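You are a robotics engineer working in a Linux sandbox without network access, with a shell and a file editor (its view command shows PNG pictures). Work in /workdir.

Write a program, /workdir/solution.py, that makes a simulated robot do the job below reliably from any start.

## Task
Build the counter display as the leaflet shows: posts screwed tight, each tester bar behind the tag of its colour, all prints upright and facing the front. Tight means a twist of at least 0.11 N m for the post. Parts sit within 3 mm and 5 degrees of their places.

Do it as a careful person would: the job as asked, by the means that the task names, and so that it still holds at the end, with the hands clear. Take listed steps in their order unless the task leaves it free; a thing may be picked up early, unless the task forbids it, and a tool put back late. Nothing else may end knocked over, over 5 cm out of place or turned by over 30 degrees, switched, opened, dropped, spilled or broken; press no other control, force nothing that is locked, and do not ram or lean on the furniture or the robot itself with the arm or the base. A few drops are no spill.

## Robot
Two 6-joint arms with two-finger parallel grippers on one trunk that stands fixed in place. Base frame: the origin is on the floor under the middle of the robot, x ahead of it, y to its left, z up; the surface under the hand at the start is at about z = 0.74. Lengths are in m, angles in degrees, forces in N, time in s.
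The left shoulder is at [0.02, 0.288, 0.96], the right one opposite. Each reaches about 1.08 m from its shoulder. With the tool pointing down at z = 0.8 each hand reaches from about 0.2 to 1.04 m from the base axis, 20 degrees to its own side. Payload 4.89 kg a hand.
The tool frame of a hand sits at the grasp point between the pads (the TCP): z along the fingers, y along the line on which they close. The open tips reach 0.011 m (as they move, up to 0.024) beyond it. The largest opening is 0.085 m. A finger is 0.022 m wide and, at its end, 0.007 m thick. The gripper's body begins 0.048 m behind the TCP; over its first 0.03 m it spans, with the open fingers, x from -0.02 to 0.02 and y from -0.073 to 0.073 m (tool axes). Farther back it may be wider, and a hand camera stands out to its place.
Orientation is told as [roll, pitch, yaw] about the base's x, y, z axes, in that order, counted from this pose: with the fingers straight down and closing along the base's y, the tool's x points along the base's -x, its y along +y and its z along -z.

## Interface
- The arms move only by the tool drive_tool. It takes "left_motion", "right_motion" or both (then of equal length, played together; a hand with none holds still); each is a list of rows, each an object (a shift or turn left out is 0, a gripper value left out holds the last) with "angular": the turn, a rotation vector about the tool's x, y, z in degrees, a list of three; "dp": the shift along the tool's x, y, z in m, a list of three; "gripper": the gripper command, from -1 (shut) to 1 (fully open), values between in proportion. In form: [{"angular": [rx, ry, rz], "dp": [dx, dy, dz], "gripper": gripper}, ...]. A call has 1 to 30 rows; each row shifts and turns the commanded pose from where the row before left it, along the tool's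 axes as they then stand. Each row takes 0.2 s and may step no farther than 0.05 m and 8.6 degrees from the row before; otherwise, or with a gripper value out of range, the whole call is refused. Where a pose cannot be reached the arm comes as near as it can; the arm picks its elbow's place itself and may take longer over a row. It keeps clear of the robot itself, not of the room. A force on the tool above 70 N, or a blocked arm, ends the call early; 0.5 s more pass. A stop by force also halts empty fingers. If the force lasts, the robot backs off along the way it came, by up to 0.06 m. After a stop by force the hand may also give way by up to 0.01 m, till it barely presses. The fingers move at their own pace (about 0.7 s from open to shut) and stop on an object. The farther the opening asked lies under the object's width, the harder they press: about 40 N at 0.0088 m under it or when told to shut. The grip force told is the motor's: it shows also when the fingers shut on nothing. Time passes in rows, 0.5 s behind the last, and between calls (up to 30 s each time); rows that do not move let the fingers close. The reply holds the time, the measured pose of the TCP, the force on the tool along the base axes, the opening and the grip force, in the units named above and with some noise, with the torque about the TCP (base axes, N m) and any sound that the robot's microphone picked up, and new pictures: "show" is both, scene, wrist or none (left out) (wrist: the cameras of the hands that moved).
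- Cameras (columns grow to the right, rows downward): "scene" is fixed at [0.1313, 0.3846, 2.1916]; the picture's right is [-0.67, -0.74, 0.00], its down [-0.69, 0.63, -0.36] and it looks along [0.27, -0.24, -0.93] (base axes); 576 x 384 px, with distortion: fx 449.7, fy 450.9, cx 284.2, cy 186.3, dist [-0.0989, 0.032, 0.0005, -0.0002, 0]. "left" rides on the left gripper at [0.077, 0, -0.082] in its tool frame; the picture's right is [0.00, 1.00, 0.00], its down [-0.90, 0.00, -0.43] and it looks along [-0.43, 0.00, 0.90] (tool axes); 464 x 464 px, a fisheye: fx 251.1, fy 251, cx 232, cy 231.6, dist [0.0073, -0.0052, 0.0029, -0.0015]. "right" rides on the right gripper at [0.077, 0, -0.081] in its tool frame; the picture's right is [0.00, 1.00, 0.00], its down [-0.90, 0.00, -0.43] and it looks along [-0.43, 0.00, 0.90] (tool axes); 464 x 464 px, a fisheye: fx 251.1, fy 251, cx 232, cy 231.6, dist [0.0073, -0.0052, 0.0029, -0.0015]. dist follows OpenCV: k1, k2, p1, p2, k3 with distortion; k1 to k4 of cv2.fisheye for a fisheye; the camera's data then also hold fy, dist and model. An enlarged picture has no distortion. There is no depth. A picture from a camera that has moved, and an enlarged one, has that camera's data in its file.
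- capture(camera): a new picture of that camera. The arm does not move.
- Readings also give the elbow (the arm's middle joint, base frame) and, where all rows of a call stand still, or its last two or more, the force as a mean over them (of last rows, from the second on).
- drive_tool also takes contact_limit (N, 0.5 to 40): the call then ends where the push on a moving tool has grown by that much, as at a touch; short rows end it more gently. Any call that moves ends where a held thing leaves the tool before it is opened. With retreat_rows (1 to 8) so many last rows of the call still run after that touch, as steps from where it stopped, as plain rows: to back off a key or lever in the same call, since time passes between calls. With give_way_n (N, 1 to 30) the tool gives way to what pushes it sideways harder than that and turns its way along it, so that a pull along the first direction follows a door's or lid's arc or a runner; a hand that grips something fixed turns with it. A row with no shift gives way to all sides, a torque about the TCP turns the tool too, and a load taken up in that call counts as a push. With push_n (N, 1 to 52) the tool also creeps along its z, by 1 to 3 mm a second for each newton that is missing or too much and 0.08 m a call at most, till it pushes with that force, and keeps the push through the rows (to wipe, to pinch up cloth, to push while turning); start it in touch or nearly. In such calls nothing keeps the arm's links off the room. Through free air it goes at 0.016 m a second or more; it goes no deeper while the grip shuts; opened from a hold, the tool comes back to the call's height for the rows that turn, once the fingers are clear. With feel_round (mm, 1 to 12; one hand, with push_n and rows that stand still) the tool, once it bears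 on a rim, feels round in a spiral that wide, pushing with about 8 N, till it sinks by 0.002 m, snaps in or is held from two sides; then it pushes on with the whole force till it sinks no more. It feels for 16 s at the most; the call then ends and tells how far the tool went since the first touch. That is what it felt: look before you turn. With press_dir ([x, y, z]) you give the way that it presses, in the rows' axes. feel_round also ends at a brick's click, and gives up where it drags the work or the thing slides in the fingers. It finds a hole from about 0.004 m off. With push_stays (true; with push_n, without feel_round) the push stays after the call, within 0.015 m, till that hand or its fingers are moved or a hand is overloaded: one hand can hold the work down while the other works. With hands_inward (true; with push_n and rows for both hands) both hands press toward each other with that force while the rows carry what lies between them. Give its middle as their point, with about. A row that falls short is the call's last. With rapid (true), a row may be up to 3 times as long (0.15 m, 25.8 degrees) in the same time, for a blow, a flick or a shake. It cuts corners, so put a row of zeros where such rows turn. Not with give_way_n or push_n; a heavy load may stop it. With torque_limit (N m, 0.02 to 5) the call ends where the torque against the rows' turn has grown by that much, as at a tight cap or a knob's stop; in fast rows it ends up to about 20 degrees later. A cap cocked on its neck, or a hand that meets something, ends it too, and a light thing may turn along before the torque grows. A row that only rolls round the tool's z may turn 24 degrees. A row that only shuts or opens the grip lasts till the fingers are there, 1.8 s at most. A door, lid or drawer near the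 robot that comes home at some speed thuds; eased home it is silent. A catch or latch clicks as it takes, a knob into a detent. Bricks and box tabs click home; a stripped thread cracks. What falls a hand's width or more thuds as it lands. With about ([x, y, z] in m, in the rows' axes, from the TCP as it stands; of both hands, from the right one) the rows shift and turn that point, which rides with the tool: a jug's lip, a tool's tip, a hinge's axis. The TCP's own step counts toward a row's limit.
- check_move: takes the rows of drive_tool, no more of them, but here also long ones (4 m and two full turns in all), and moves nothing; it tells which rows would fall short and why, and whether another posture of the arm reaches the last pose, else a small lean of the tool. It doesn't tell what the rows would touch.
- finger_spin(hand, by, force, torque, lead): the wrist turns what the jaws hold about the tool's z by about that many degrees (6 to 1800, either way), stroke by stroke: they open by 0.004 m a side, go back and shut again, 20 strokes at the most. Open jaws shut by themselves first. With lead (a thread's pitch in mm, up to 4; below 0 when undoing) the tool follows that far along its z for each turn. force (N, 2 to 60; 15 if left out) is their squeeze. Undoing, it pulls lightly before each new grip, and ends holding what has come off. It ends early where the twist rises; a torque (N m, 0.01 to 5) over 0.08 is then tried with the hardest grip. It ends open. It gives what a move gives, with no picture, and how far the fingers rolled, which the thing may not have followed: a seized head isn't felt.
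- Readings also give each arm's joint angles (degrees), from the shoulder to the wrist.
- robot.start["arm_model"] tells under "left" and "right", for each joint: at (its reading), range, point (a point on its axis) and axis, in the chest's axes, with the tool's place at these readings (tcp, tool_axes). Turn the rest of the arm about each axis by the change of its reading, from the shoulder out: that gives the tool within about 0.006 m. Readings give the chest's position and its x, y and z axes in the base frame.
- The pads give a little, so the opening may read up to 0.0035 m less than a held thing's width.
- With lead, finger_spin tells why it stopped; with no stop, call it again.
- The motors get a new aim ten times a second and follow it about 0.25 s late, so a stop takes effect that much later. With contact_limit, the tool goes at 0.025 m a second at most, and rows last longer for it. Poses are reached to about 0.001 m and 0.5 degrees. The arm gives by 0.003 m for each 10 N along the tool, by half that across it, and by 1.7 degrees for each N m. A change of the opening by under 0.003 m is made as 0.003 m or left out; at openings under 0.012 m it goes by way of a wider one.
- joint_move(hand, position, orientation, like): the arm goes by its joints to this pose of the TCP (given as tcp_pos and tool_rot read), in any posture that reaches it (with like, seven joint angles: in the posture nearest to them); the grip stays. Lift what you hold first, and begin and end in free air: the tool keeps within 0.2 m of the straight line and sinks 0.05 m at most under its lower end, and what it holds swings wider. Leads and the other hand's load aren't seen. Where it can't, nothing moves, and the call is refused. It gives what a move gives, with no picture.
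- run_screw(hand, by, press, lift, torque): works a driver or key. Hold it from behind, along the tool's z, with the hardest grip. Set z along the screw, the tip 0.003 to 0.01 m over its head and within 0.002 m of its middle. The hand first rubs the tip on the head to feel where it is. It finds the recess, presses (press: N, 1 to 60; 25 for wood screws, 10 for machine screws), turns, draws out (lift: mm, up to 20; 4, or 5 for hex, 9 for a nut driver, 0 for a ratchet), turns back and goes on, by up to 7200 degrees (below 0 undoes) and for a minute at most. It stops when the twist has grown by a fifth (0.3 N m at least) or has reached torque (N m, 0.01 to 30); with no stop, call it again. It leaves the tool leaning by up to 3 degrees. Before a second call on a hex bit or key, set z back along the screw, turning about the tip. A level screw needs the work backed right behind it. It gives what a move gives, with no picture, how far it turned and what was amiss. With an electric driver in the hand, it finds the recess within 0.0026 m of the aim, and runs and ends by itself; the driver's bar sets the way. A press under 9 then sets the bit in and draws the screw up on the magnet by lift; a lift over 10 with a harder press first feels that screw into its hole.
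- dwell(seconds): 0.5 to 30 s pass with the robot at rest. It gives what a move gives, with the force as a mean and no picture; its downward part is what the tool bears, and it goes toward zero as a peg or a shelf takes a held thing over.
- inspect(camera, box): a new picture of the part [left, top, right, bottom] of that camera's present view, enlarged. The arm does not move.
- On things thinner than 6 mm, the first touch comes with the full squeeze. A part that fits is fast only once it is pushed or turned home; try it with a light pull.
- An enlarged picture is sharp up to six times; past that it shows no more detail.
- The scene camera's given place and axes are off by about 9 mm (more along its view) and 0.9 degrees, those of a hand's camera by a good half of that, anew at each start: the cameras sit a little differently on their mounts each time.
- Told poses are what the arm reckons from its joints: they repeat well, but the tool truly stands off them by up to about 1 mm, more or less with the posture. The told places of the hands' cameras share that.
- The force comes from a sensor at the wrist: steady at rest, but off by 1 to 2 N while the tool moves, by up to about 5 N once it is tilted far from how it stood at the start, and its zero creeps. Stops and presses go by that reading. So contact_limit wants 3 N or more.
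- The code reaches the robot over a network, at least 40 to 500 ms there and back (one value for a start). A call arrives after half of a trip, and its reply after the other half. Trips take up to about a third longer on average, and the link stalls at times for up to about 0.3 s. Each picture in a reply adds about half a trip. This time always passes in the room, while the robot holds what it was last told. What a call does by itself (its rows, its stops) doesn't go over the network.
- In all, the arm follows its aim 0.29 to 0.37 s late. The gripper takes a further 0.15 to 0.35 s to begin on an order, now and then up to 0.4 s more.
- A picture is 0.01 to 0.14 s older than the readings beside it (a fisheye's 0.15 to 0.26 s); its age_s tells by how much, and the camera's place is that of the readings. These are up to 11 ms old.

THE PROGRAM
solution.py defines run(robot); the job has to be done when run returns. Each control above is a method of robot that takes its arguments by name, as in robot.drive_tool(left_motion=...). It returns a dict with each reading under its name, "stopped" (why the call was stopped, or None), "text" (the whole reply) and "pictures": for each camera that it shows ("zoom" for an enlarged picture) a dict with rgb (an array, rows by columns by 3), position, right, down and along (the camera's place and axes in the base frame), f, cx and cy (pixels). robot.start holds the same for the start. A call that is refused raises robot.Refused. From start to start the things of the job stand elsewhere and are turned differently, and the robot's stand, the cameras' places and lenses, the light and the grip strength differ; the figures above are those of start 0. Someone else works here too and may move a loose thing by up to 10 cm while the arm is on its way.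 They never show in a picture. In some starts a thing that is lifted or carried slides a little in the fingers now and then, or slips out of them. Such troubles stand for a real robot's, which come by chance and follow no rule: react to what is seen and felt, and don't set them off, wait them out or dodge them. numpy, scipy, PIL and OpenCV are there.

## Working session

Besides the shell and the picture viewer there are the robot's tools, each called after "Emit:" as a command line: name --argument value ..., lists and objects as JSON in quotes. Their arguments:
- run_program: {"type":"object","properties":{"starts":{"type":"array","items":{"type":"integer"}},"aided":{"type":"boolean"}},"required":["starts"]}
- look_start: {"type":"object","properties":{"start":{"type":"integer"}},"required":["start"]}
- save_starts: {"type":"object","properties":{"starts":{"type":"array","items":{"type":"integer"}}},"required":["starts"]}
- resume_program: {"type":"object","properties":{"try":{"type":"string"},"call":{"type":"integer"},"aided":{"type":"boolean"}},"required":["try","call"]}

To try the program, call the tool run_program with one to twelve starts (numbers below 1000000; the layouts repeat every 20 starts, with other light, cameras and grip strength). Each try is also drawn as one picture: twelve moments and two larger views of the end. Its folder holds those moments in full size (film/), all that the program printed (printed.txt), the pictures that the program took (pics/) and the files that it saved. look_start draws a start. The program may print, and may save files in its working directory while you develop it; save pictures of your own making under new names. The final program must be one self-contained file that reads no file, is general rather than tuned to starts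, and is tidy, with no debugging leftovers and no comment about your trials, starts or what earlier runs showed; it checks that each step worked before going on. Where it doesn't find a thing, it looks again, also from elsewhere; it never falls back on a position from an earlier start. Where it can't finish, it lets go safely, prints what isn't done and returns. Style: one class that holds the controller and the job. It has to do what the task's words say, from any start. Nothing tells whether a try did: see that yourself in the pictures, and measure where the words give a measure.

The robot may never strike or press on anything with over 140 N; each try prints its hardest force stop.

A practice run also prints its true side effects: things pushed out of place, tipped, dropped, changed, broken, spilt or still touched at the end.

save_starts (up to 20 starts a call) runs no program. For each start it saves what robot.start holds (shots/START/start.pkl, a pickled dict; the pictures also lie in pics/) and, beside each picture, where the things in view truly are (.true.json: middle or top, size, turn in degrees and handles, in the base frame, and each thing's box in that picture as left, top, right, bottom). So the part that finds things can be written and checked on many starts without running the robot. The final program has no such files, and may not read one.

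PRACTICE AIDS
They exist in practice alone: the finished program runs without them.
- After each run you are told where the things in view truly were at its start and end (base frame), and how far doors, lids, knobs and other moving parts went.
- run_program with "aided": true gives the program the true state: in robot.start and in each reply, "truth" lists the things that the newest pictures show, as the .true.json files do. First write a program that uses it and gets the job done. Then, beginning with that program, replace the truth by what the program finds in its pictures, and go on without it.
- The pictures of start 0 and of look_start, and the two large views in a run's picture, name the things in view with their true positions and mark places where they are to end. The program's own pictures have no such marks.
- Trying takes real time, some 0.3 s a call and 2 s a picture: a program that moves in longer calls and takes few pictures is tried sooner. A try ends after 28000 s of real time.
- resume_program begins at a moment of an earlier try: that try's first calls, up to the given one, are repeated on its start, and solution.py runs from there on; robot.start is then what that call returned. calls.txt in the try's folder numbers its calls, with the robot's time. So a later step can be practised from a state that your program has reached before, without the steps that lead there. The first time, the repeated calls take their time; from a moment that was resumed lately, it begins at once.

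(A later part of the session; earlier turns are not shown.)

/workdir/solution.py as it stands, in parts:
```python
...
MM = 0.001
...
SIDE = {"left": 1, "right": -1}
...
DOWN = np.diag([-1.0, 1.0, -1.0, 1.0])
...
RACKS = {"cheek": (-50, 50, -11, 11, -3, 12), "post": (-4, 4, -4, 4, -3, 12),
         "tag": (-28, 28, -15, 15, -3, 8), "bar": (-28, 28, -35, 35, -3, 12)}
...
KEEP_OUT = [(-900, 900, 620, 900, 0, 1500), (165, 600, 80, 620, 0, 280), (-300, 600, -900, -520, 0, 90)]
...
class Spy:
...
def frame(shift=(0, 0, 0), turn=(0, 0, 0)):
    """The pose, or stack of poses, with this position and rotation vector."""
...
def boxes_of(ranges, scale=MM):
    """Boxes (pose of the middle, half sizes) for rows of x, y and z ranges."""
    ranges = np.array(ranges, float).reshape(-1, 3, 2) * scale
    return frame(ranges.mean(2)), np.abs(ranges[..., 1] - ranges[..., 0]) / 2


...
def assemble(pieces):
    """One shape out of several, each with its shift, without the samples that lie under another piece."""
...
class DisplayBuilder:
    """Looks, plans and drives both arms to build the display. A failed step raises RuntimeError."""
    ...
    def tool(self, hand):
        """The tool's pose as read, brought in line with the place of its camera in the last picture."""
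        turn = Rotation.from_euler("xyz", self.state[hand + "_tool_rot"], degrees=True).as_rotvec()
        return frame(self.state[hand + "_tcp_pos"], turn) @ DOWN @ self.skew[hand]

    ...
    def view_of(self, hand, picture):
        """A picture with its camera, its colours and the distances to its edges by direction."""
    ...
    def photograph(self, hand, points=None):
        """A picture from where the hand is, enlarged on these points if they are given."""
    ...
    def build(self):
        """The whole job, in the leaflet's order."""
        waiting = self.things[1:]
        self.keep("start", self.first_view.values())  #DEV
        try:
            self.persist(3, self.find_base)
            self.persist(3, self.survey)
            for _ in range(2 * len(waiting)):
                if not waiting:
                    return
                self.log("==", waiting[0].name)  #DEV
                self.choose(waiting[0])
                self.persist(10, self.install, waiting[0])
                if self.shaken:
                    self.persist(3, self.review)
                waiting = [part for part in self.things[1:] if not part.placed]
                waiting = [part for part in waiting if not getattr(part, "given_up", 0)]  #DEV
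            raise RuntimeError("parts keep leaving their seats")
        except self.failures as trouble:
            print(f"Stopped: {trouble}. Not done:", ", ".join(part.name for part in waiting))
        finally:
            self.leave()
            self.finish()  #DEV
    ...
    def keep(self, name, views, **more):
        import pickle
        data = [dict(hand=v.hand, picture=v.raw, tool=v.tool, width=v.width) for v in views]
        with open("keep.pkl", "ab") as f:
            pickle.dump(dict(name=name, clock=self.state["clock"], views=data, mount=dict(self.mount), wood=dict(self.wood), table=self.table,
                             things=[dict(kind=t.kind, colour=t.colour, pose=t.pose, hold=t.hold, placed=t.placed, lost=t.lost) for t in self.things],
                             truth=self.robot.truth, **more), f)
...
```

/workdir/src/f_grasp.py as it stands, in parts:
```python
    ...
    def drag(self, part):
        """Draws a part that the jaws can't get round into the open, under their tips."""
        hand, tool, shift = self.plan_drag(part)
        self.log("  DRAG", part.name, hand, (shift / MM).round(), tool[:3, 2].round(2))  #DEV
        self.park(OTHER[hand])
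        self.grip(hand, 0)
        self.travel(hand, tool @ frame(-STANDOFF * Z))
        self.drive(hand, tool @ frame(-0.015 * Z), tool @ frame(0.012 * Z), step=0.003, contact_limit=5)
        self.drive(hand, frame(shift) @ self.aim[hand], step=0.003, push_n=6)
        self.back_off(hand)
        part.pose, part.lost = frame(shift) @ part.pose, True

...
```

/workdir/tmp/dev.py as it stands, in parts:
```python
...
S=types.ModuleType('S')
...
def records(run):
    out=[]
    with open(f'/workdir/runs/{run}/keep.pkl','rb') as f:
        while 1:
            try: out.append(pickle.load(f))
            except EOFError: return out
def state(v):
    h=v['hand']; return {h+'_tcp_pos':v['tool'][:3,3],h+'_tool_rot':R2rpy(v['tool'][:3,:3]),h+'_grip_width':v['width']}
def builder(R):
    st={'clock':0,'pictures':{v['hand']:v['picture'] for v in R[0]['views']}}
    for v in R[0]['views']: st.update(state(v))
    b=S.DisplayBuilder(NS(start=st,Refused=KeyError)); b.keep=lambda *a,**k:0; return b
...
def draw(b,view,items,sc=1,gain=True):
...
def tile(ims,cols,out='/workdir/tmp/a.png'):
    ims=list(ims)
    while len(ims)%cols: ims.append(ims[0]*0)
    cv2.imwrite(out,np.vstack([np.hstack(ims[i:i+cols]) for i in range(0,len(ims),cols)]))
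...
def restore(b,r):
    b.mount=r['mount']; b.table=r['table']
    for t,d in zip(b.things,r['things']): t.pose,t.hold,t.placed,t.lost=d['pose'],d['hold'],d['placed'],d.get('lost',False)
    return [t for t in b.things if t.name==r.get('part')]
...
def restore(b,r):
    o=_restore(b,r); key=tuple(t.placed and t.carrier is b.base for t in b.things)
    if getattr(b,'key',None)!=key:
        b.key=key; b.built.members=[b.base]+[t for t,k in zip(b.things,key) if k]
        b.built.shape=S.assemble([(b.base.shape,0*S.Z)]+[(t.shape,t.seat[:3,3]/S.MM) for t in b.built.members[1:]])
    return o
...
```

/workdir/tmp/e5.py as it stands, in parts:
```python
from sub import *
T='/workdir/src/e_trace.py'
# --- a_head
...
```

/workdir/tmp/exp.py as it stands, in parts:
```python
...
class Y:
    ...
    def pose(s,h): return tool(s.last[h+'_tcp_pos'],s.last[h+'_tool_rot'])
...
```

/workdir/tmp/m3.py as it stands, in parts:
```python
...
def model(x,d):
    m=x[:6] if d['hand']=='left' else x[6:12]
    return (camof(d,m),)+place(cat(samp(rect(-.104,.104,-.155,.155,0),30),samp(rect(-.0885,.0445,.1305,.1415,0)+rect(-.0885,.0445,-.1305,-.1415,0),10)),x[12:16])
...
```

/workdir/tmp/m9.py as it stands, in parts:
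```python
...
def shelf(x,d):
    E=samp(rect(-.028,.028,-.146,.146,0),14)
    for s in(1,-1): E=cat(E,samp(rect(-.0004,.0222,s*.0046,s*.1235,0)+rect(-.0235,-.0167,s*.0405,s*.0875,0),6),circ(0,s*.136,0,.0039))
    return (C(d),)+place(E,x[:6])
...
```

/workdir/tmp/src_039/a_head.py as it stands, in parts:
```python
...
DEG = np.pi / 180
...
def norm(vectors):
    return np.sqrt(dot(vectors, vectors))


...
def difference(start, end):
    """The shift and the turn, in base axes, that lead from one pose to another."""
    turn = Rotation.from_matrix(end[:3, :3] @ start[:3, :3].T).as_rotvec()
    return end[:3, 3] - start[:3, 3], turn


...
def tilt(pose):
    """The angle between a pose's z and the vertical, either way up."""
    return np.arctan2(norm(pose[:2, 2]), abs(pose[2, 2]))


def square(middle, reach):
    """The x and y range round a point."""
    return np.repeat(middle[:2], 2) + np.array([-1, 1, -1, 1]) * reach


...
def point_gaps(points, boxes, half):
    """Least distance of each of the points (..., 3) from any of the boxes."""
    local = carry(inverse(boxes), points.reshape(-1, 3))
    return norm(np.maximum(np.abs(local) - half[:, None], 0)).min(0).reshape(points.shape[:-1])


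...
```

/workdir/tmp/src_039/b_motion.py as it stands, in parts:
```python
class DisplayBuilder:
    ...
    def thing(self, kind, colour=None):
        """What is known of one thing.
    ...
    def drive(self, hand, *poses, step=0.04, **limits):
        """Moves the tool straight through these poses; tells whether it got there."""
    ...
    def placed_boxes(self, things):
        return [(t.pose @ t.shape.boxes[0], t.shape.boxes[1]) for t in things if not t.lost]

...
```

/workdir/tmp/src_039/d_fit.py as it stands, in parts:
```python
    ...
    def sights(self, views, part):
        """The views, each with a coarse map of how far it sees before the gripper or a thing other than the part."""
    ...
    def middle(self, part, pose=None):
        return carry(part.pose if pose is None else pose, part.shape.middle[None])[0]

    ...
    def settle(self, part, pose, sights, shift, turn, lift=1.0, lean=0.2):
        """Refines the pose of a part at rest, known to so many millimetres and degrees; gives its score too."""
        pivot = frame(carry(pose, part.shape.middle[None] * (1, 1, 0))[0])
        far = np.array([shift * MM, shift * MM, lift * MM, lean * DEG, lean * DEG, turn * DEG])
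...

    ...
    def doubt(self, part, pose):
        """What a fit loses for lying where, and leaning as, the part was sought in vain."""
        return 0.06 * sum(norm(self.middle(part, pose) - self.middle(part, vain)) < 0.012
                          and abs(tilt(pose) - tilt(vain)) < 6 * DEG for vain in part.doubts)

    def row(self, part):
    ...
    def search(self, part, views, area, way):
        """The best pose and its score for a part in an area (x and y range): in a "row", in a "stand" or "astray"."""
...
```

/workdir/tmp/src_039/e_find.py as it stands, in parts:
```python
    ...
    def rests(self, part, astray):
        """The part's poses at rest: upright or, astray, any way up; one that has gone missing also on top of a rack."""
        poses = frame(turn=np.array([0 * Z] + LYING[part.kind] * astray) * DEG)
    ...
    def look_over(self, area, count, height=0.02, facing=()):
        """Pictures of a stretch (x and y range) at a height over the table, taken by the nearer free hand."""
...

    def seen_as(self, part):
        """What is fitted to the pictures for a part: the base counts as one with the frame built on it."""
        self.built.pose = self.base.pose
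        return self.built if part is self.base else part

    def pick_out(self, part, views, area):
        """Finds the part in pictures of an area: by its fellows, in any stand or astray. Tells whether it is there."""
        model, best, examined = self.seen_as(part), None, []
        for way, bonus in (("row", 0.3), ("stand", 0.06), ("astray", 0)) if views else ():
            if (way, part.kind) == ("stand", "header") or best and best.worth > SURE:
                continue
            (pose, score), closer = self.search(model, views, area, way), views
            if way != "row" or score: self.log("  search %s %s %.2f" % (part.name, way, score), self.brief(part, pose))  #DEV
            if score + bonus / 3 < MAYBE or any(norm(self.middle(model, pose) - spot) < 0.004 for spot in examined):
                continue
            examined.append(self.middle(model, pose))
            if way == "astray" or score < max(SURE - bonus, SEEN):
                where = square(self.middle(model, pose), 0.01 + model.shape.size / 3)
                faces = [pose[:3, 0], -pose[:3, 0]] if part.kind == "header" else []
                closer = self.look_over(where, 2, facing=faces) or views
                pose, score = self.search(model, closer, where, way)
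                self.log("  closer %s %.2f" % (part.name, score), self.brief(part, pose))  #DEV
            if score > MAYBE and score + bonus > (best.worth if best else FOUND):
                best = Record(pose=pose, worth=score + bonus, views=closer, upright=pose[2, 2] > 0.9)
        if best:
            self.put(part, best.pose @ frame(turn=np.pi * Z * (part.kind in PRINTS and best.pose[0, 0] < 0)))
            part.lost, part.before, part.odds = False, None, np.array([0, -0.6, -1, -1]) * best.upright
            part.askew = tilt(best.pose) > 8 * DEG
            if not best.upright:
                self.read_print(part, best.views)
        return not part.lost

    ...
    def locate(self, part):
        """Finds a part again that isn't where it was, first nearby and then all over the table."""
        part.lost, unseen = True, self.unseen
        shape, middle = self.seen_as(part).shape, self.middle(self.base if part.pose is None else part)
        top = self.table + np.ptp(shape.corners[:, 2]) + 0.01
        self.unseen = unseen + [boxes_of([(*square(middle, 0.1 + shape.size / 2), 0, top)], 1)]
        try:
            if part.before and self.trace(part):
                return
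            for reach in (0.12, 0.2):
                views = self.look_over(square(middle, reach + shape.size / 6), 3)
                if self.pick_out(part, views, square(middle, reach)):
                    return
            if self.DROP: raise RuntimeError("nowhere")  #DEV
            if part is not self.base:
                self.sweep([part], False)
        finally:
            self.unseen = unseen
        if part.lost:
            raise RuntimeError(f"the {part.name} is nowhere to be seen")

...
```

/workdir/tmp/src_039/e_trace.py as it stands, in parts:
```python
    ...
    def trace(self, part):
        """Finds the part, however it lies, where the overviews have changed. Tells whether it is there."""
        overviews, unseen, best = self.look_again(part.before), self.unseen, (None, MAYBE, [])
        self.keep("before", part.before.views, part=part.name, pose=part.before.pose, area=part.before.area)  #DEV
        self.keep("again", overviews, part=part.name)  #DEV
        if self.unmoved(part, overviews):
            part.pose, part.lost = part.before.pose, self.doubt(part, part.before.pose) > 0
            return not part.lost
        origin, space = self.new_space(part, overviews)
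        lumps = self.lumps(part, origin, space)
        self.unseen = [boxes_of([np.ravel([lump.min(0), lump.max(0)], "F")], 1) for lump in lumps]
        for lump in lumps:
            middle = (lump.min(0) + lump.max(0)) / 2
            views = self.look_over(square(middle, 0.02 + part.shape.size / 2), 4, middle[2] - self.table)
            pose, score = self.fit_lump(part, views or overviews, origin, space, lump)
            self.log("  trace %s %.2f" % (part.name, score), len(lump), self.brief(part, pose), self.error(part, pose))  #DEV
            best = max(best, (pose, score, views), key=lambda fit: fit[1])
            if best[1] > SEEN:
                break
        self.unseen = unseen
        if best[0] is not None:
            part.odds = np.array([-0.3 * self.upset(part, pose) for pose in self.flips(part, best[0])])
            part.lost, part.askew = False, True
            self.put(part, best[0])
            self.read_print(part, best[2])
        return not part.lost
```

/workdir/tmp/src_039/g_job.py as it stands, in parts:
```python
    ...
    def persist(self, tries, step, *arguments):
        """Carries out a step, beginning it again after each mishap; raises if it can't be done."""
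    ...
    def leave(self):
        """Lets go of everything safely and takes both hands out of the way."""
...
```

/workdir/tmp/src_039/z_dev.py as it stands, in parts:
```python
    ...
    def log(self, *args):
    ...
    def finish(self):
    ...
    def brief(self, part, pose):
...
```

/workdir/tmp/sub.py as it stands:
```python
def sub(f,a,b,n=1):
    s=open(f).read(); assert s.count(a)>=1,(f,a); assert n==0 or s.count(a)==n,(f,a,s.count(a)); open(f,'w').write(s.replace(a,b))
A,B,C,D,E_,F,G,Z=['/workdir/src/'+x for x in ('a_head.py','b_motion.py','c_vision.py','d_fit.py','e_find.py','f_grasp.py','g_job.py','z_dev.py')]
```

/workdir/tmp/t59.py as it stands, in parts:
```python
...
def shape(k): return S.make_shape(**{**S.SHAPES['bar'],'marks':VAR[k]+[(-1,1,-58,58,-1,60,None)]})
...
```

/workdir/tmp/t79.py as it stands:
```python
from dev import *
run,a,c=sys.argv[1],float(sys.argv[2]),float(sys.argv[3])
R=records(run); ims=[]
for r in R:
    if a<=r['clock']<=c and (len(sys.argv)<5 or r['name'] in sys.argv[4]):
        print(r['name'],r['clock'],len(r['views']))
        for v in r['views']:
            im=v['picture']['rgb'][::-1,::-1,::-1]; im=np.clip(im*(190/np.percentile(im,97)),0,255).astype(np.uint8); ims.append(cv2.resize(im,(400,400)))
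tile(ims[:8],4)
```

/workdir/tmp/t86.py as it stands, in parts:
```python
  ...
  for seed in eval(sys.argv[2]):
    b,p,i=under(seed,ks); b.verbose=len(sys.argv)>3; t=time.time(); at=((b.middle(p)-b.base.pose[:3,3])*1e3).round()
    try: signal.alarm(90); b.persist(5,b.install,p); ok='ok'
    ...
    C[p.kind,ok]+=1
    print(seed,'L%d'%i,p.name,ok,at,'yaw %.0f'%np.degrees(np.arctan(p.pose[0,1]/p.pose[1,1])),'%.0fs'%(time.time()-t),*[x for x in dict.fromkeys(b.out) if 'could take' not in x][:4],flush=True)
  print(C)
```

```bash
cd /workdir/tmp; export OMP_NUM_THREADS=1 OPENBLAS_NUM_THREADS=1; pkill -f t86.py; sed -i "s/'yaw %.0f'%np.degrees(np.arctan(p.pose\[0,1\]\/p.pose\[1,1\]))/yw/; s/b.verbose=len(sys.argv)>3; t=time.time();/b.verbose=len(sys.argv)>3; t=time.time(); yw='yaw %.0f'%np.degrees(np.arctan(p.pose[0,1]\/p.pose[1,1]));/" t86.py
(timeout 400 python t86.py "[11,12,13,14]" "range(14)" > o0.txt 2>&1 &) ; timeout 400 python t86.py "[7,8,9,10]" "range(14)" > o1.txt 2>&1; sleep 5; cat o0.txt o1.txt
```

```text
0 L17 charcoal bar ok [66. 11. 29.] yaw 70 3s DRAG charcoal bar left [15.  0.  0.] [ 0.  0. -1.] !swerve left 0.006 HANDOVER !cramped left
1 L9 charcoal bar ok [ 19. -29.  29.] yaw 31 11s DRAG charcoal bar right [120.   0.   0.] [-0.26  0 HANDOVER
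2 L16 rose bar ok [ 55. -27.  29.] yaw 27 12s DRAG rose bar left [65. 27.  0.] [ 0.  0. -1.] HANDOVER
3 L16 mint bar ok [29. 39. 29.] yaw -75 7s DRAG mint bar left [  6. -14.   0.] [-0.26  0.   - DRAG mint bar left [25.  0.  0.] [ 0.  0. -1.] !swerve left 0.006 HANDOVER
4 L14 oat bar ok [62. 34. 29.] yaw -45 9s DRAG oat bar left [15.  0.  0.] [ 0.  0. -1.] DRAG oat bar left [25.  0.  0.] [ 0.  0. -1.] HANDOVER
5 L13 oat bar ok [47. -1. 29.] yaw -68 13s DRAG oat bar right [120.   0.   0.] [ 0.  0. -1.] DRAG oat bar left [-10. -23.  -0.] [ 0.  0. -1.] !swerve right 0.015 HANDOVER
6 L8 charcoal bar ok [30.  0. 29.] yaw 43 9s DRAG charcoal bar right [111. -46.   0.] [ 0.    0 !swerve right 0.015 !swerve right 0.006 HANDOVER
7 L18 charcoal bar ok [ 70. -12.  29.] yaw -56 4s DRAG charcoal bar left [15.  0.  0.] [ 0.  0. -1.] DRAG charcoal bar left [25.  0.  0.] [ 0.  0. -1.] HANDOVER
8 L14 rose bar ok [ 64. -24.  29.] yaw -34 9s DRAG rose bar left [70.  0.  0.] [ 0.  0. -1.] HANDOVER
9 L8 oat bar ok [41. 15. 29.] yaw 29 11s DRAG oat bar left [ 42. -17.   0.] [-0.26  0.   -0 DRAG oat bar left [25.  0.  0.] [ 0.18  0.18 -0.97 HANDOVER
10 L15 oat bar ok [ 55. -22.  29.] yaw 20 11s DRAG oat bar right [70.  0.  0.] [-0.26  0.   -0.9 HANDOVER
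11 L2 mint bar ok [ 20. -19.  29.] yaw -41 9s DRAG mint bar right [70.  0.  0.] [-0.26  0.   -0. DRAG mint bar right [25.  0.  0.] [ 0.  0. -1.] HANDOVER
12 L12 rose bar ok [47. 19. 29.] yaw -18 14s DRAG rose bar right [111. -46.   0.] [ 0.18  0.18  !ROOM header SETDOWN DRAG rose bar right [ -0. -45.  -0.] [ 0.  0. -1.]
13 L17 oat bar ok [ 47. -13.  29.] yaw 41 10s DRAG oat bar left [70.  0.  0.] [-0.18  0.18 -0.97 HANDOVER
Counter({('bar', 'ok'): 14})
0 L17 charcoal tag FAIL [ 27. -71.  21.] yaw -29 43s DRAG charcoal tag left [ 0. 15.  0.] [ 0.71 -0.    DRAG charcoal tag left [ 0. 25.  0.] [ 0.71 -0.    DRAG charcoal tag left [ 0. 45.  0.] [ 0.71 -0.    DRAG charcoal tag left [ 6. 14.  0.] [-0.5   0.   
1 L9 charcoal tag FAIL [-1. 86. 21.] yaw -66 18s DRAG charcoal tag left [-15.   0.   0.] [ 0.71 -0. TROUBLE no hand can get at the charcoal tag
2 L16 rose tag ok [ 55. -27.  21.] yaw 27 2s !swerve left 0.006 HANDOVER
3 L16 mint tag ok [29. 39. 21.] yaw -75 13s DRAG mint tag right [ 23. -10.   0.] [-0.35  0.35  !swerve left 0.006 HANDOVER
4 L14 oat tag FAIL [ -6. -29.  21.] yaw -0 28s DRAG oat tag left [-10.  23.   0.] [ 0.71 -0.   -0 DRAG oat tag left [-6. 14.  0.] [ 0.5  -0.   -0.87 DRAG oat tag left [ 0. 45.  0.] [ 0.5  -0.   -0.87 DRAG oat tag left [ -0. -70.  -0.] [ 0.5  -0.   -0
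5 L13 oat tag FAIL [ 9. 33. 21.] yaw -33 38s DRAG oat tag left [-14.   6.   0.] [ 0.71 -0.   -0 DRAG oat tag left [-17. -42.  -0.] [ 0.71 -0.   -0 DRAG oat tag right [ 0. 45.  0.] [ 0.5  -0.   -0.8 DRAG oat tag left [ -0. -70.  -0.] [ 0.5  -0.   -0
6 L8 charcoal tag FAIL [ 10. -63.  21.] yaw 45 33s DRAG charcoal tag left [-14.   6.   0.] [ 0.71 -0. DRAG charcoal tag left [-10.  23.   0.] [ 0.5  -0. DRAG charcoal tag left [-6. 14.  0.] [ 0.5  -0.    TROUBLE no hand can get at the charcoal tag
7 L18 charcoal tag FAIL [ 44. -73.  21.] yaw -29 10s TROUBLE no hand can get at the charcoal tag
8 L14 rose tag ok [ 64. -24.  21.] yaw -34 2s !swerve left 0.015 HANDOVER !swerve right 0.015
9 L8 oat tag FAIL [-15. -52.  21.] yaw -23 18s DRAG oat tag left [-10.  23.   0.] [ 0.5  -0.   -0 DRAG oat tag left [-6. 14.  0.] [ 0.5  -0.   -0.87 TROUBLE no hand can get at the oat tag
10 L15 oat tag ok [ 55. -22.  21.] yaw 20 1s !swerve left 0.006 HANDOVER
11 L2 mint tag FAIL [   1. -100.   21.] yaw 66 11s TROUBLE no hand can get at the mint tag
12 L12 rose tag FAIL [ 4. 86. 21.] yaw 57 15s DRAG rose tag left [-15.   0.   0.] [ 0.71 -0.   - TROUBLE no hand can get at the rose tag
13 L17 oat tag ok [ 47. -13.  21.] yaw 41 3s DRAG oat tag left [15.  0.  0.] [ 0.  0. -1.] !swerve left 0.015 HANDOVER
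Counter({('tag', 'FAIL'): 9, ('tag', 'ok'): 5})
```

```bash
cd /workdir/tmp; cat > e11.py <<'EOF'
from sub import *
sub(E_,'''    def seen_as(self, part):''','''    def open_side(self, point):
        """The direction in which to look at a point down in the frame, which the shelves hide from the front."""
        shelves = self.placed_boxes([thing for thing in self.built.members if thing.kind == "shelf"])
        return [-X] * any(point_gaps(point + 0.065 * Z, *shelf) < 0.025 for shelf in shelves)

    def seen_as(self, part):''')
sub(E_,'''                where = square(self.middle(model, pose), 0.01 + model.shape.size / 3)
                faces = [pose[:3, 0], -pose[:3, 0]] if part.kind == "header" else []
''','''                where = square(examined[-1], 0.01 + model.shape.size / 3)
                faces = [pose[:3, 0], -pose[:3, 0]] if part.kind == "header" else self.open_side(examined[-1])
''')
sub(E_,'''            for reach in (0.12, 0.2):
                views = self.look_over(square(middle, reach + shape.size / 6), 3)
''','''            for reach, facing in ((0.12, []), (0.2, [-X])):
                views = self.look_over(square(middle, reach + shape.size / 6), 3, facing=facing)
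''')
T='/workdir/src/e_trace.py'
sub(T,'''            views = self.look_over(square(middle, 0.02 + part.shape.size / 2), 4, middle[2] - self.table)
''','''            area = square(middle, 0.02 + part.shape.size / 2)
            views = self.look_over(area, 4, middle[2] - self.table, self.open_side(middle))
''')
EOF
python e11.py; cat ../src/y_tail.py; cat make.py; sed -n 405,424p ../runs/038_start248/calls.txt
```

```text
def run(robot):
    DisplayBuilder(robot).build()
import glob,re,sys
s=''.join(open(f).read() for f in sorted(glob.glob('/workdir/src/[a-h]_*.py'))+['/workdir/src/z_dev.py','/workdir/src/y_tail.py'])
if 'final' in sys.argv:
    s=re.sub(r'#DEV\{.*?#DEV\}\n','',s,flags=re.S); s=''.join(l for l in s.splitlines(True) if '#DEV' not in l)
open('/workdir/solution.py','w').write(s); compile(s,'s','exec'); print(len(s.splitlines()),'lines')
405 1321.8 s drive_tool
406 1323.9 s drive_tool
407 1329.5 s drive_tool
408 1329.7 s capture
409 1330.9 s drive_tool
410 1335.0 s drive_tool
411 1335.2 s capture
412 1336.4 s drive_tool
413 1342.5 s drive_tool
414 1342.7 s capture
415 1344.7 s drive_tool
416 1351.6 s drive_tool
417 1353.4 s drive_tool
418 1358.1 s drive_tool
419 1358.3 s inspect
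420 1364.3 s drive_tool
421 1364.5 s inspect
422 1370.3 s drive_tool
423 1370.5 s inspect
424 1375.2 s drive_tool
```

```bash
cd /workdir/tmp; python - <<'EOF'
from sub import *
sub(E_,'''point_gaps(point + 0.065 * Z, *shelf) < 0.025 for shelf in shelves)''','''point_gaps(point + 0.075 * Z, *shelf) < 0.025 for shelf in shelves[1:])''')
EOF
cat > mkres.py <<'EOF'
"""mkres.py RUN clock 'part name': a DEV solution.py that goes on from a resumed moment"""
from dev import *
import base64,zlib,subprocess
run,t,name=sys.argv[1],float(sys.argv[2]),sys.argv[3]
R=records(run); r=[r for r in R if r['clock']>=t][0]
bef=[x for x in R if x['name']=='before' and x['clock']>=t][0]
surv=[x for x in R if x['name']=='approach'][0]
D=dict(first=R[0]['views'],r={k:r[k] for k in ('mount','wood','table','things')},before={k:bef[k] for k in ('views','pose','area')},surv=surv['things'],name=name)
blob=base64.b64encode(zlib.compress(pickle.dumps(D))).decode()
subprocess.run(['python','/workdir/tmp/make.py'])
open('/workdir/solution.py','a').write('''

def run(robot):
    import pickle, zlib, base64
    D = pickle.loads(zlib.decompress(base64.b64decode(%r)))
    now = dict(robot.start)
    def st(v):
        h = v["hand"]
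        return {h + "_tcp_pos": v["tool"][:3, 3], h + "_tool_rot": Rotation.from_matrix((v["tool"] @ DOWN)[:3, :3]).as_euler("xyz", degrees=True), h + "_grip_width": v["width"]}
    start = {"clock": 0, "pictures": {v["hand"]: v["picture"] for v in D["first"]}}
    for v in D["first"]: start.update(st(v))
    b = DisplayBuilder(Record(start=start, Refused=robot.Refused))
    b.robot = Spy(robot); r = D["r"]
    b.mount, b.wood, b.table = r["mount"], r["wood"], r["table"]
    for t, d in zip(b.things, r["things"]):
        t.pose, t.hold, t.placed, t.lost, t.hand = d["pose"], d["hold"], d["placed"], d["lost"], "left" if t.seat is not None and t.seat[1, 3] >= 0 else "right"
    b.built.members = [b.base] + [t for t in b.things if t.placed and t.carrier is b.base]
    b.built.shape = assemble([(b.base.shape, 0 * Z)] + [(t.shape, t.seat[:3, 3] / MM) for t in b.built.members[1:]])
    o = frame(b.base.pose[:3, 3]); ko = boxes_of(KEEP_OUT); b.wall = o[1, 3] + .62; b.room[1:] = [(o @ ko[0], ko[1])]
    b.racks = [(d["pose"] @ x, h) for d in D["surv"] if d["kind"] in RACKS for x, h in [boxes_of([RACKS[d["kind"]]])]]
    part = [t for t in b.things if t.name == D["name"] and not t.placed][0]; views = []
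    for v in D["before"]["views"]:
        b.state = {**b.state, **st(v)}; views.append(b.view_of(v["hand"], v["picture"]))
    part.before = Record(pose=D["before"]["pose"], area=D["before"]["area"], views=views)
    b.state = now; b.skew = {h: np.eye(4) for h in SIDE}; b.aim = {h: b.tool(h) for h in SIDE}
    for h in SIDE: b.photograph(h)
    b.find_base = b.survey = lambda: None
    b.RESUMED = True
    b.build()
'''%blob)
EOF
python - <<'EOF'
from sub import *
sub(G,'''        self.keep("start", self.first_view.values())  #DEV
''','''        self.keep("start", self.first_view.values())  #DEV
        waiting = [part for part in waiting if not part.placed]  #DEV
''')
EOF
python mkres.py 038_start248 1330 "rose bar"; ls -la ../solution.py
```

```text
2017 lines
-rw-r--r-- 1 agent agent 3138252 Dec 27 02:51 ../solution.py
```

Emit:
resume_program --try "038_start248" --call 405 --aided true

```text
start 248: the program ran to its end; ended at 2894 s after 398 calls; force stops 0; side effects: none; picture: runs/039_start248/film.png
truly, at the start (base frame, m): stepped cheek middle [0.653, 0.318, 0.801], turned -92.0 degrees; stepped cheek middle [0.652, 0.271, 0.801], turned -92.0 degrees; display shelf middle [0.658, 0.48, 0.757], turned -2.0 degrees; tester soap bar middle [0.599, -0.175, 0.78], turned -90.0 degrees; scent tag middle [0.711, -0.276, 0.763], turned -90.0 degrees; tester soap bar middle [0.711, -0.175, 0.78], turned -90.0 degrees; scent tag middle [0.599, -0.276, 0.763], turned -90.0 degrees; display shelf middle [0.655, 0.392, 0.757], turned -2.0 degrees; tester soap bar middle [0.655, -0.175, 0.78], turned -90.0 degrees; scent tag middle [0.543, -0.276, 0.763], turned -90.0 degrees; tester soap bar middle [0.543, -0.175, 0.78], turned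 -90.0 degrees; scent tag middle [0.655, -0.276, 0.763], turned -90.0 degrees; header sign middle [0.896, -0.258, 0.749], turned 95.0 degrees; post middle [0.558, -0.343, 0.851], turned 90.0 degrees; post middle [0.638, -0.343, 0.851], turned 90.0 degrees; goods board middle [0.658, -0.235, 0.751], turned -90.0 degrees
truly, at the end (base frame, m): stepped cheek middle [0.671, -0.057, 0.797], turned -90.0 degrees; stepped cheek middle [0.669, 0.215, 0.797], turned -90.0 degrees; display shelf middle [0.706, 0.079, 0.843], turned -90.0 degrees; tester soap bar middle [0.645, 0.142, 0.81], turned -90.0 degrees; scent tag middle [0.613, 0.141, 0.794], turned -90.0 degrees; tester soap bar middle [0.73, 0.013, 0.768], turned -90.0 degrees; scent tag middle [0.613, 0.014, 0.794], turned -90.0 degrees; display shelf middle [0.633, 0.078, 0.783], turned -90.0 degrees; tester soap bar middle [0.655, -0.175, 0.78], turned -90.0 degrees; scent tag middle [0.686, 0.142, 0.854], turned -90.0 degrees; tester soap bar middle [0.543, -0.175, 0.78], turned -90.0 degrees; scent tag middle [0.687, 0.014, 0.854], turned -90.0 degrees; header sign middle [0.896, -0.258, 0.749], turned 95.0 degrees; post middle [0.774, -0.031, 0.861], turned 156.0 degrees; post middle [0.774, 0.189, 0.861], turned 120.0 degrees
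Stopped: the rose bar is nowhere to be seen. Not done: rose bar, charcoal bar, oat bar, header
cpu 482 mem 458 pecks 0  TROUBLE the rose bar is nowhere to be seen  TROUBLE the rose bar is nowhere to be seen  TROUBLE the rose bar is nowhere to be seen
```

```bash
cd /workdir/tmp; head -32 ../runs/039_start248/log.txt | cut -c1-170; python t79.py 039_start248 1340 1530 "over"
```

```text
1322 == rose bar
1346  unmoved 360 1.0
1386  trace rose bar 0.22 767 [708. -3.5 786.9] [45.7 -106.9 -17.6] | err [-22. -16.5 18.9] y-90.0 t180
1419  trace rose bar 0.06 1327 [436.1 31.6 801.9] [8.6 -3.6 0.9] | err [-106.9 206.6 21.9] y-90.0 t90
1461  trace rose bar 0.07 422 [689.5 -172.4 773.4] [77.2 -29.5 36.7] | err [34.5 2.6 -6.6] y-90.0 t90
1497  search rose bar row 0.11 [447.2 -178.5 778.5] [-0.3 -0.2 7.6]
1497  search rose bar stand 0.18 [733.7 62.8 793.4] [-0.2 -0.2 -6.8]
1497  search rose bar astray 0.29 [732.7 39.1 767.8] [-1. 90. 1.]
1536  closer rose bar 0.43 [731.5 14.9 773.4] [-1.7 -90. -1.7]
1554  search rose bar row 0.12 [445.2 -181.8 782.] [0. -0. -0.4]
1554  search rose bar stand 0.27 [720.4 77.2 791.4] [-0. -0. 33.7]
1575  closer rose bar 0.20 [711.5 49.3 792.2] [0. -0. 54.8]
1575  search rose bar astray 0.44 [732.6 13.8 772.] [126.8 -1.1 126.8]
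1609  closer rose bar 0.38 [730.2 5.6 776.3] [125.8 3.2 -125.4]
1641  search rose bar stand 0.15 [850.6 289.5 781.2] [-0. 0. 170.]
1641  search rose bar astray 0.15 [852.6 296.8 774.] [0. -0. 158.4]
1685  search rose bar row 0.09 [452.1 -182.2 780.1] [0.1 -0. -177.2]
1685  search rose bar stand 0.00 
1685  search rose bar astray 0.33 [715.7 -26.3 800.9] [-0. 0. 65.7]
1714  closer rose bar 0.35 [735.2 10.5 796.5] [-0.1 0.1 -167.3]
1741  search rose bar row 0.06 [491.5 -183.4 781.9] [0. -0. 0.2]
1741  search rose bar stand 0.08 [740.1 -101.6 797.7] [-0. 0. -88.8]
1741  search rose bar astray 0.09 [739.8 -103.1 800.7] [-0. 0. -91.]
1785  search rose bar row 0.11 [519.1 -180.4 780.3] [0. -0. -1.2]
1785  search rose bar stand 0.11 [582.6 171.6 791.4] [0. -0. 3.7]
1785  search rose bar astray 0.10 [588.9 173.2 791.2] [0. 0. -9.3]
1825  search rose bar row 0.07 [685.5 -164.8 784.] [0.1 -0.2 -175.4]
1825  search rose bar stand 0.06 [833.6 208.4 789.5] [-0. -0. 135.4]
1825  search rose bar astray 0.06 [830.3 211.9 787.8] [-0. 0. 140.2]
1825  TROUBLE the rose bar is nowhere to be seen
1866  unmoved 360 1.0
1909  trace rose bar 0.23 806 [693.4 0.2 794.2] [-32.4 77.6 -31.5] | err [-36.6 -12.8 26.2] y-90.0 t180
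over 1386.3 4
over 1419.3 4
over 1460.6 4
over 1496.8 3
```

View /workdir/tmp/a.png

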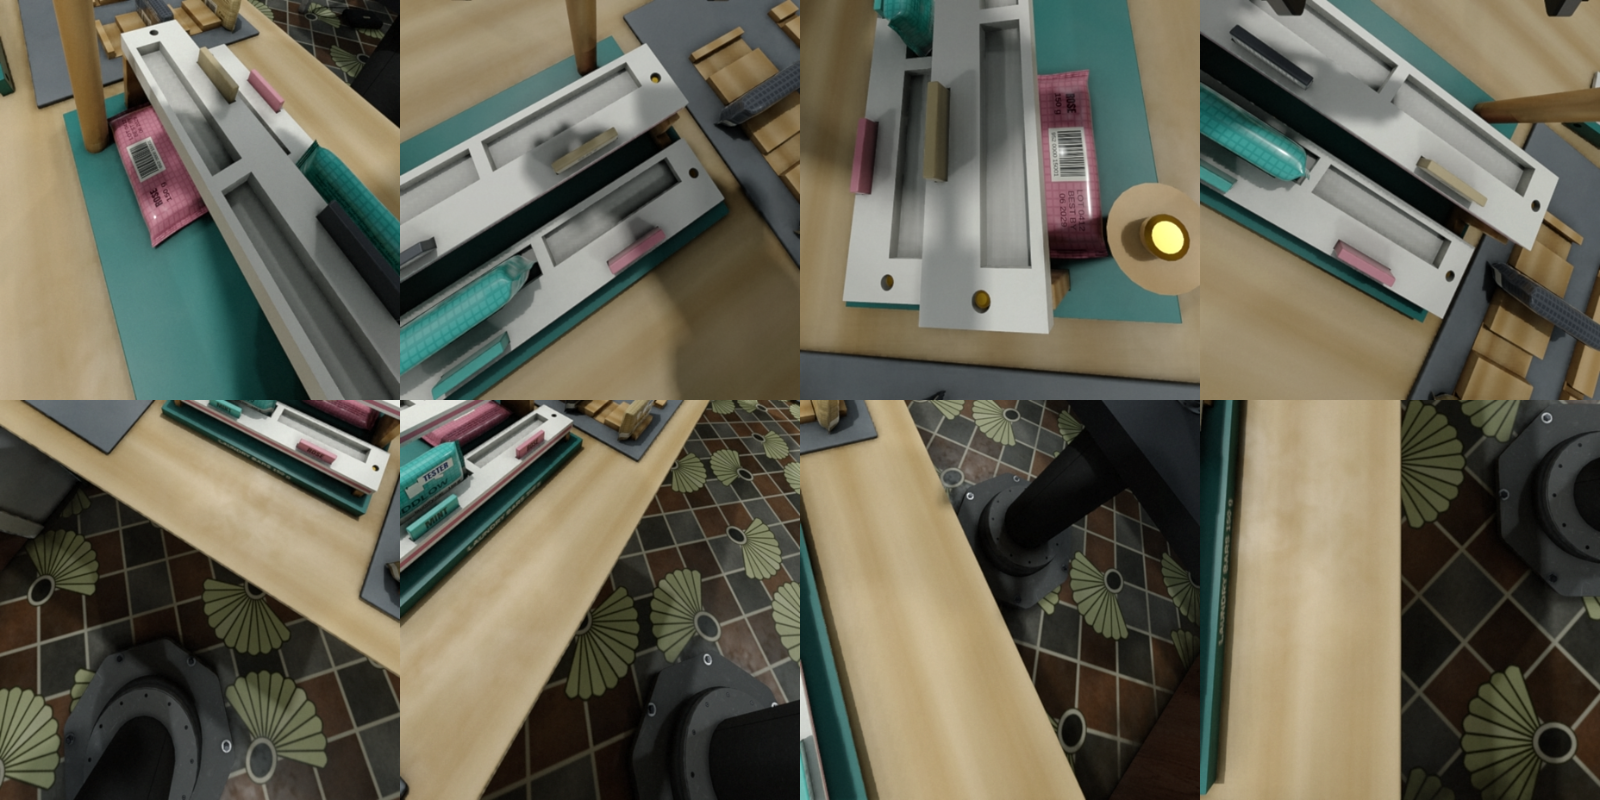

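```bash
cd /workdir/tmp; export OMP_NUM_THREADS=1 OPENBLAS_NUM_THREADS=1; cat > t88.py <<'EOF'
from dev import *
R0=records('038_start248'); R=records('039_start248'); b=builder(R0); b.log=print; b.error=lambda *a:''
ims=[]
for r in R:
    if r['name']!='over' or r['clock'] not in [x['clock'] for x in R if any(abs(x['clock']-t)<1.5 for t in (1386,1497,1536,1554,1575,1609))]: continue
    restore(b,r); b.wood=r['wood']; p=b.things[12]; V=views(b,r); p.lost=True; sg=b.sights(V,p); out=[]
    for rest in b.rests(p,True)[1:3]:
        for yaw in (0,np.pi):
            pose=S.frame(turn=yaw*S.Z)@rest; pose[:3,3]+=np.array([.730,.013,.768])-b.middle(p,pose)
            fit,s=b.settle(p,pose,sg,1.5,1,1.5,.1); out.append((s,fit,np.round(b.terms,2).ravel()))
    s,fit,terms=max(out,key=lambda x:x[0]); print('%.0f'%r['clock'],len(V),['%.2f'%o[0] for o in out],b.brief(p,fit),terms)
    if len(V)==2: ims+=[cv2.resize(draw(b,v,[(p,fit)]),(500,500)) for v in V]
tile(ims[:6],3)
EOF
python t88.py
```

```text
1386 4 ['0.30', '0.27', '0.33', '0.32'] [734.4  13.2 767.9] [  0.2 -90.    0.2] [0.47 0.31 1.   0.06]
1497 3 ['0.24', '0.29', '0.13', '0.33'] [732.6  12.2 768.8] [127.1  -0.4 126.8] [0.44 0.42 0.99 0.04]
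1536 2 ['0.38', '0.32', '0.34', '0.31'] [732.6  10.  767.4] [-0. 90.  0.] [0.56 0.29 1.   0.16]
1554 3 ['0.33', '0.39', '0.18', '0.44'] [732.6  12.6 768.5] [126.9  -0.9 126.9] [0.58 0.44 1.   0.05]
1575 2 ['0.27', '0.25', '0.14', '0.22'] [733.   14.4 766.9] [-0.5 90.   0.4] [0.43 0.2  1.   0.05]
1609 2 ['0.35', '0.30', '0.36', '0.34'] [729.2  12.1 767.3] [  0.4 -90.    0.4] [0.5  0.41 0.86 0.08]
```

View /workdir/tmp/a.png

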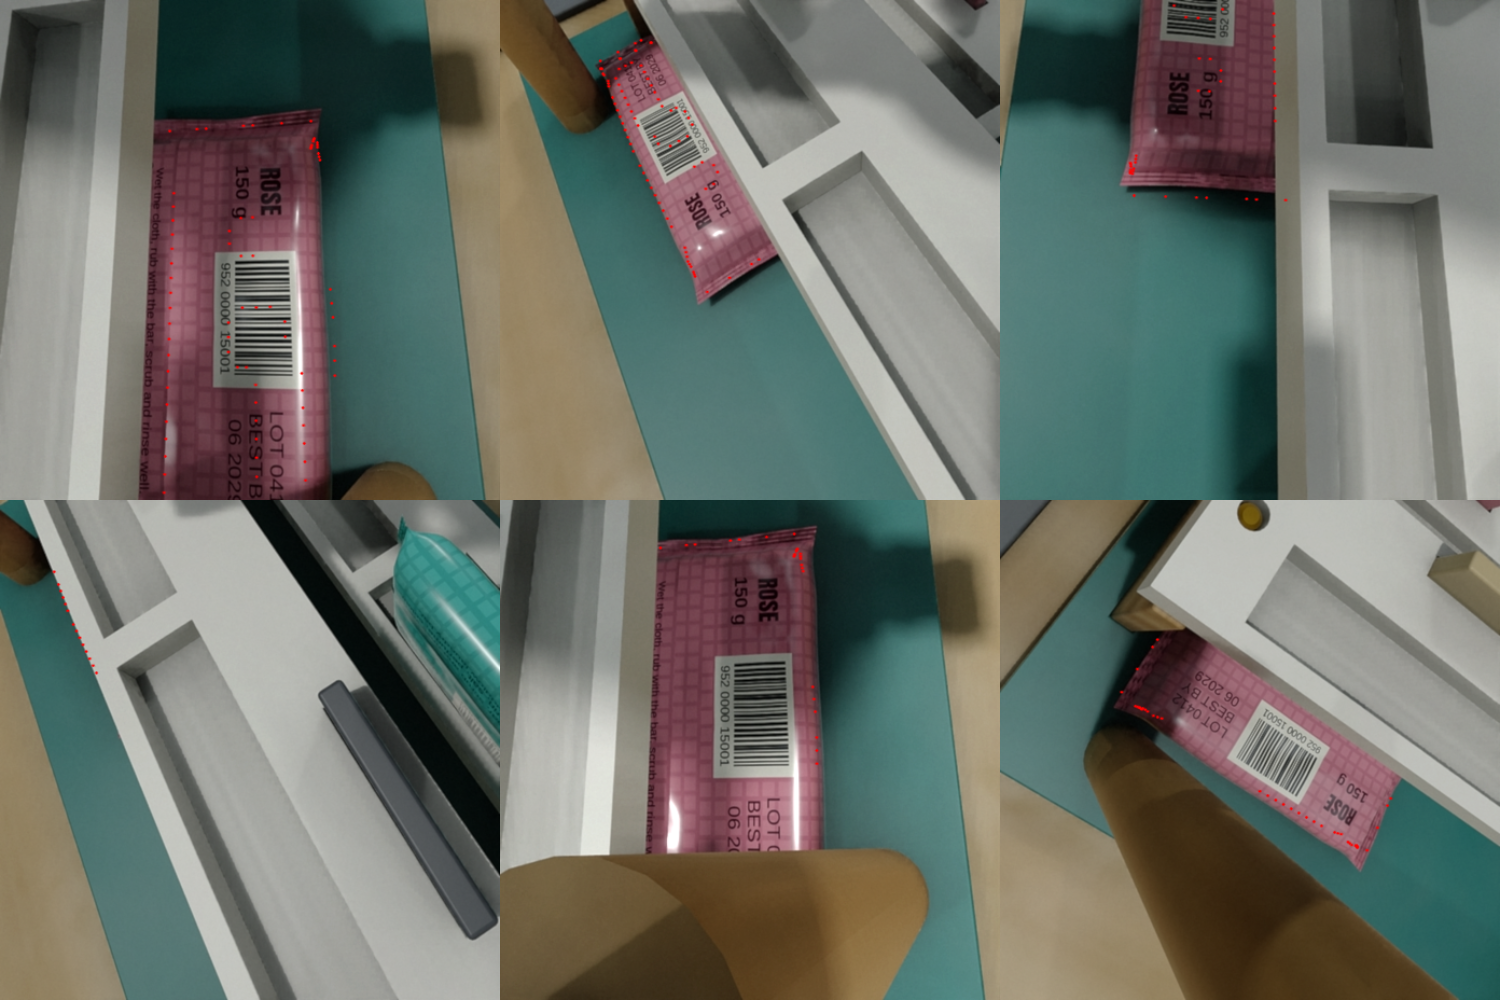

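```bash
cd /workdir/tmp; cat > e12.py <<'EOF'
from sub import *
s=open(E_).read()
a=s.index('    def open_side('); b=s.index('    def seen_as(')
s=s[:a]+'''    def sheltered(self, point):
        """Whether a point lies down in the frame, under or just behind the upper shelf."""
        shelves = self.placed_boxes([thing for thing in self.built.members if thing.kind == "shelf"])
        return any(point_gaps(point + 0.075 * Z, *shelf) < 0.025 for shelf in shelves[1:])

'''+s[b:]
open(E_,'w').write(s)
sub(E_,'''                where = square(examined[-1], 0.01 + model.shape.size / 3)
                faces = [pose[:3, 0], -pose[:3, 0]] if part.kind == "header" else self.open_side(examined[-1])
''','''                where, hidden = square(examined[-1], 0.01 + model.shape.size / 3), self.sheltered(examined[-1])
                faces = [pose[:3, 0], -pose[:3, 0]] if part.kind == "header" else [-X] * hidden
''')
sub(E_,'''                pose, score = self.search(model, closer, where, way)
''','''                pose, score = self.search(model, closer, where, way)
                bonus += 0.12 * hidden
''')
T='/workdir/src/e_trace.py'
sub(T,"self.open_side(middle))","[-X] * self.sheltered(middle))")
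sub(D,'''        """What a fit loses for lying where, and leaning as, the part was sought in vain."""
        return 0.06 * sum(norm(self.middle(part, pose) - self.middle(part, vain)) < 0.012
                          and abs(tilt(pose) - tilt(vain)) < 6 * DEG for vain in part.doubts)
''','''        """What a fit loses for standing where nothing would hold it up, or for lying as it was sought in vain."""
        middle = self.middle(part, pose)
        unlikely = part.kind in ("tag", "bar") and tilt(pose) < 8 * DEG and self.sheltered(middle)
        return 0.2 * unlikely + 0.06 * sum(norm(middle - self.middle(part, vain)) < 0.012
                                           and abs(tilt(pose) - tilt(vain)) < 6 * DEG for vain in part.doubts)
''')
sub(F,'''        self.drive(hand, frame(shift) @ self.aim[hand], step=0.003, push_n=6)
''','''        self.log("  touch", (difference(tool, self.tool(hand))[0] / MM).round(1), self.state[hand + "_force"])  #DEV
        self.drive(hand, frame(shift) @ self.aim[hand], step=0.003, push_n=6)
        self.log("  dragged", (difference(tool, self.tool(hand))[0] / MM).round(1), self.state[hand + "_force"])  #DEV
''')
EOF
python e12.py; python - <<'EOF'
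s=open('/workdir/tmp/mkres.py').read()
s=s.replace("    b.RESUMED = True\n    b.build()\n","    b.DROP = 1e-9\n    try:\n        b.persist(10, b.install, part)\n    finally:\n        b.leave(); b.finish()\n")
open('/workdir/tmp/mkres.py','w').write(s)
EOF
python mkres.py 038_start248 1330 "rose bar"
```

```text
2022 lines
```

Emit:
resume_program --try "038_start248" --call 405

```text
start 248: the program ran to its end; ended at 2255 s after 273 calls; force stops 0; side effects: none; picture: runs/040_start248/film.png
truly, at the start (base frame, m): stepped cheek middle [0.653, 0.318, 0.801], turned -92.0 degrees; stepped cheek middle [0.652, 0.271, 0.801], turned -92.0 degrees; display shelf middle [0.658, 0.48, 0.757], turned -2.0 degrees; tester soap bar middle [0.599, -0.175, 0.78], turned -90.0 degrees; scent tag middle [0.711, -0.276, 0.763], turned -90.0 degrees; tester soap bar middle [0.711, -0.175, 0.78], turned -90.0 degrees; scent tag middle [0.599, -0.276, 0.763], turned -90.0 degrees; display shelf middle [0.655, 0.392, 0.757], turned -2.0 degrees; tester soap bar middle [0.655, -0.175, 0.78], turned -90.0 degrees; scent tag middle [0.543, -0.276, 0.763], turned -90.0 degrees; tester soap bar middle [0.543, -0.175, 0.78], turned -90.0 degrees; scent tag middle [0.655, -0.276, 0.763], turned -90.0 degrees; header sign middle [0.896, -0.258, 0.749], turned 95.0 degrees; post middle [0.558, -0.343, 0.851], turned 90.0 degrees; post middle [0.638, -0.343, 0.851], turned 90.0 degrees; goods board middle [0.658, -0.235, 0.751], turned -90.0 degrees
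truly, at the end (base frame, m): stepped cheek middle [0.679, -0.06, 0.797], turned -88.0 degrees; stepped cheek middle [0.671, 0.212, 0.797], turned -88.0 degrees; display shelf middle [0.711, 0.078, 0.843], turned -88.0 degrees; tester soap bar middle [0.648, 0.139, 0.81], turned -88.0 degrees; scent tag middle [0.617, 0.138, 0.794], turned -88.0 degrees; tester soap bar middle [0.651, 0.016, 0.817], turned -89.0 degrees; scent tag middle [0.62, 0.01, 0.794], turned -88.0 degrees; display shelf middle [0.638, 0.075, 0.783], turned -88.0 degrees; tester soap bar middle [0.655, -0.175, 0.78], turned -90.0 degrees; scent tag middle [0.69, 0.141, 0.854], turned -89.0 degrees; tester soap bar middle [0.543, -0.175, 0.78], turned -90.0 degrees; scent tag middle [0.693, 0.013, 0.854], turned -88.0 degrees; header sign middle [0.896, -0.258, 0.749], turned 95.0 degrees; post middle [0.782, -0.03, 0.861], turned 157.0 degrees; post middle [0.775, 0.189, 0.861], turned 121.0 degrees
cpu 181 mem 789 pecks 2  !stop left [-0.015 0.013 0.074] [-0.001 -0.001 -0.001] [0.8522, 0.077, 0.7783] [-10.7, -10.6, 1.1]  TROUBLE no hand could take the rose bar where it lay  TROUBLE no hand could take the rose bar where it lay  TROUBLE no hand could take the rose bar where it lay  !stop right [0.001 -0.022 0.021] [-0.002 -0.005 -0.001] [0.9243, 0.0508, 0.7632] [41.2, -20.4, 22.2]  TROUBLE no hand could take the rose bar where it lay
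```

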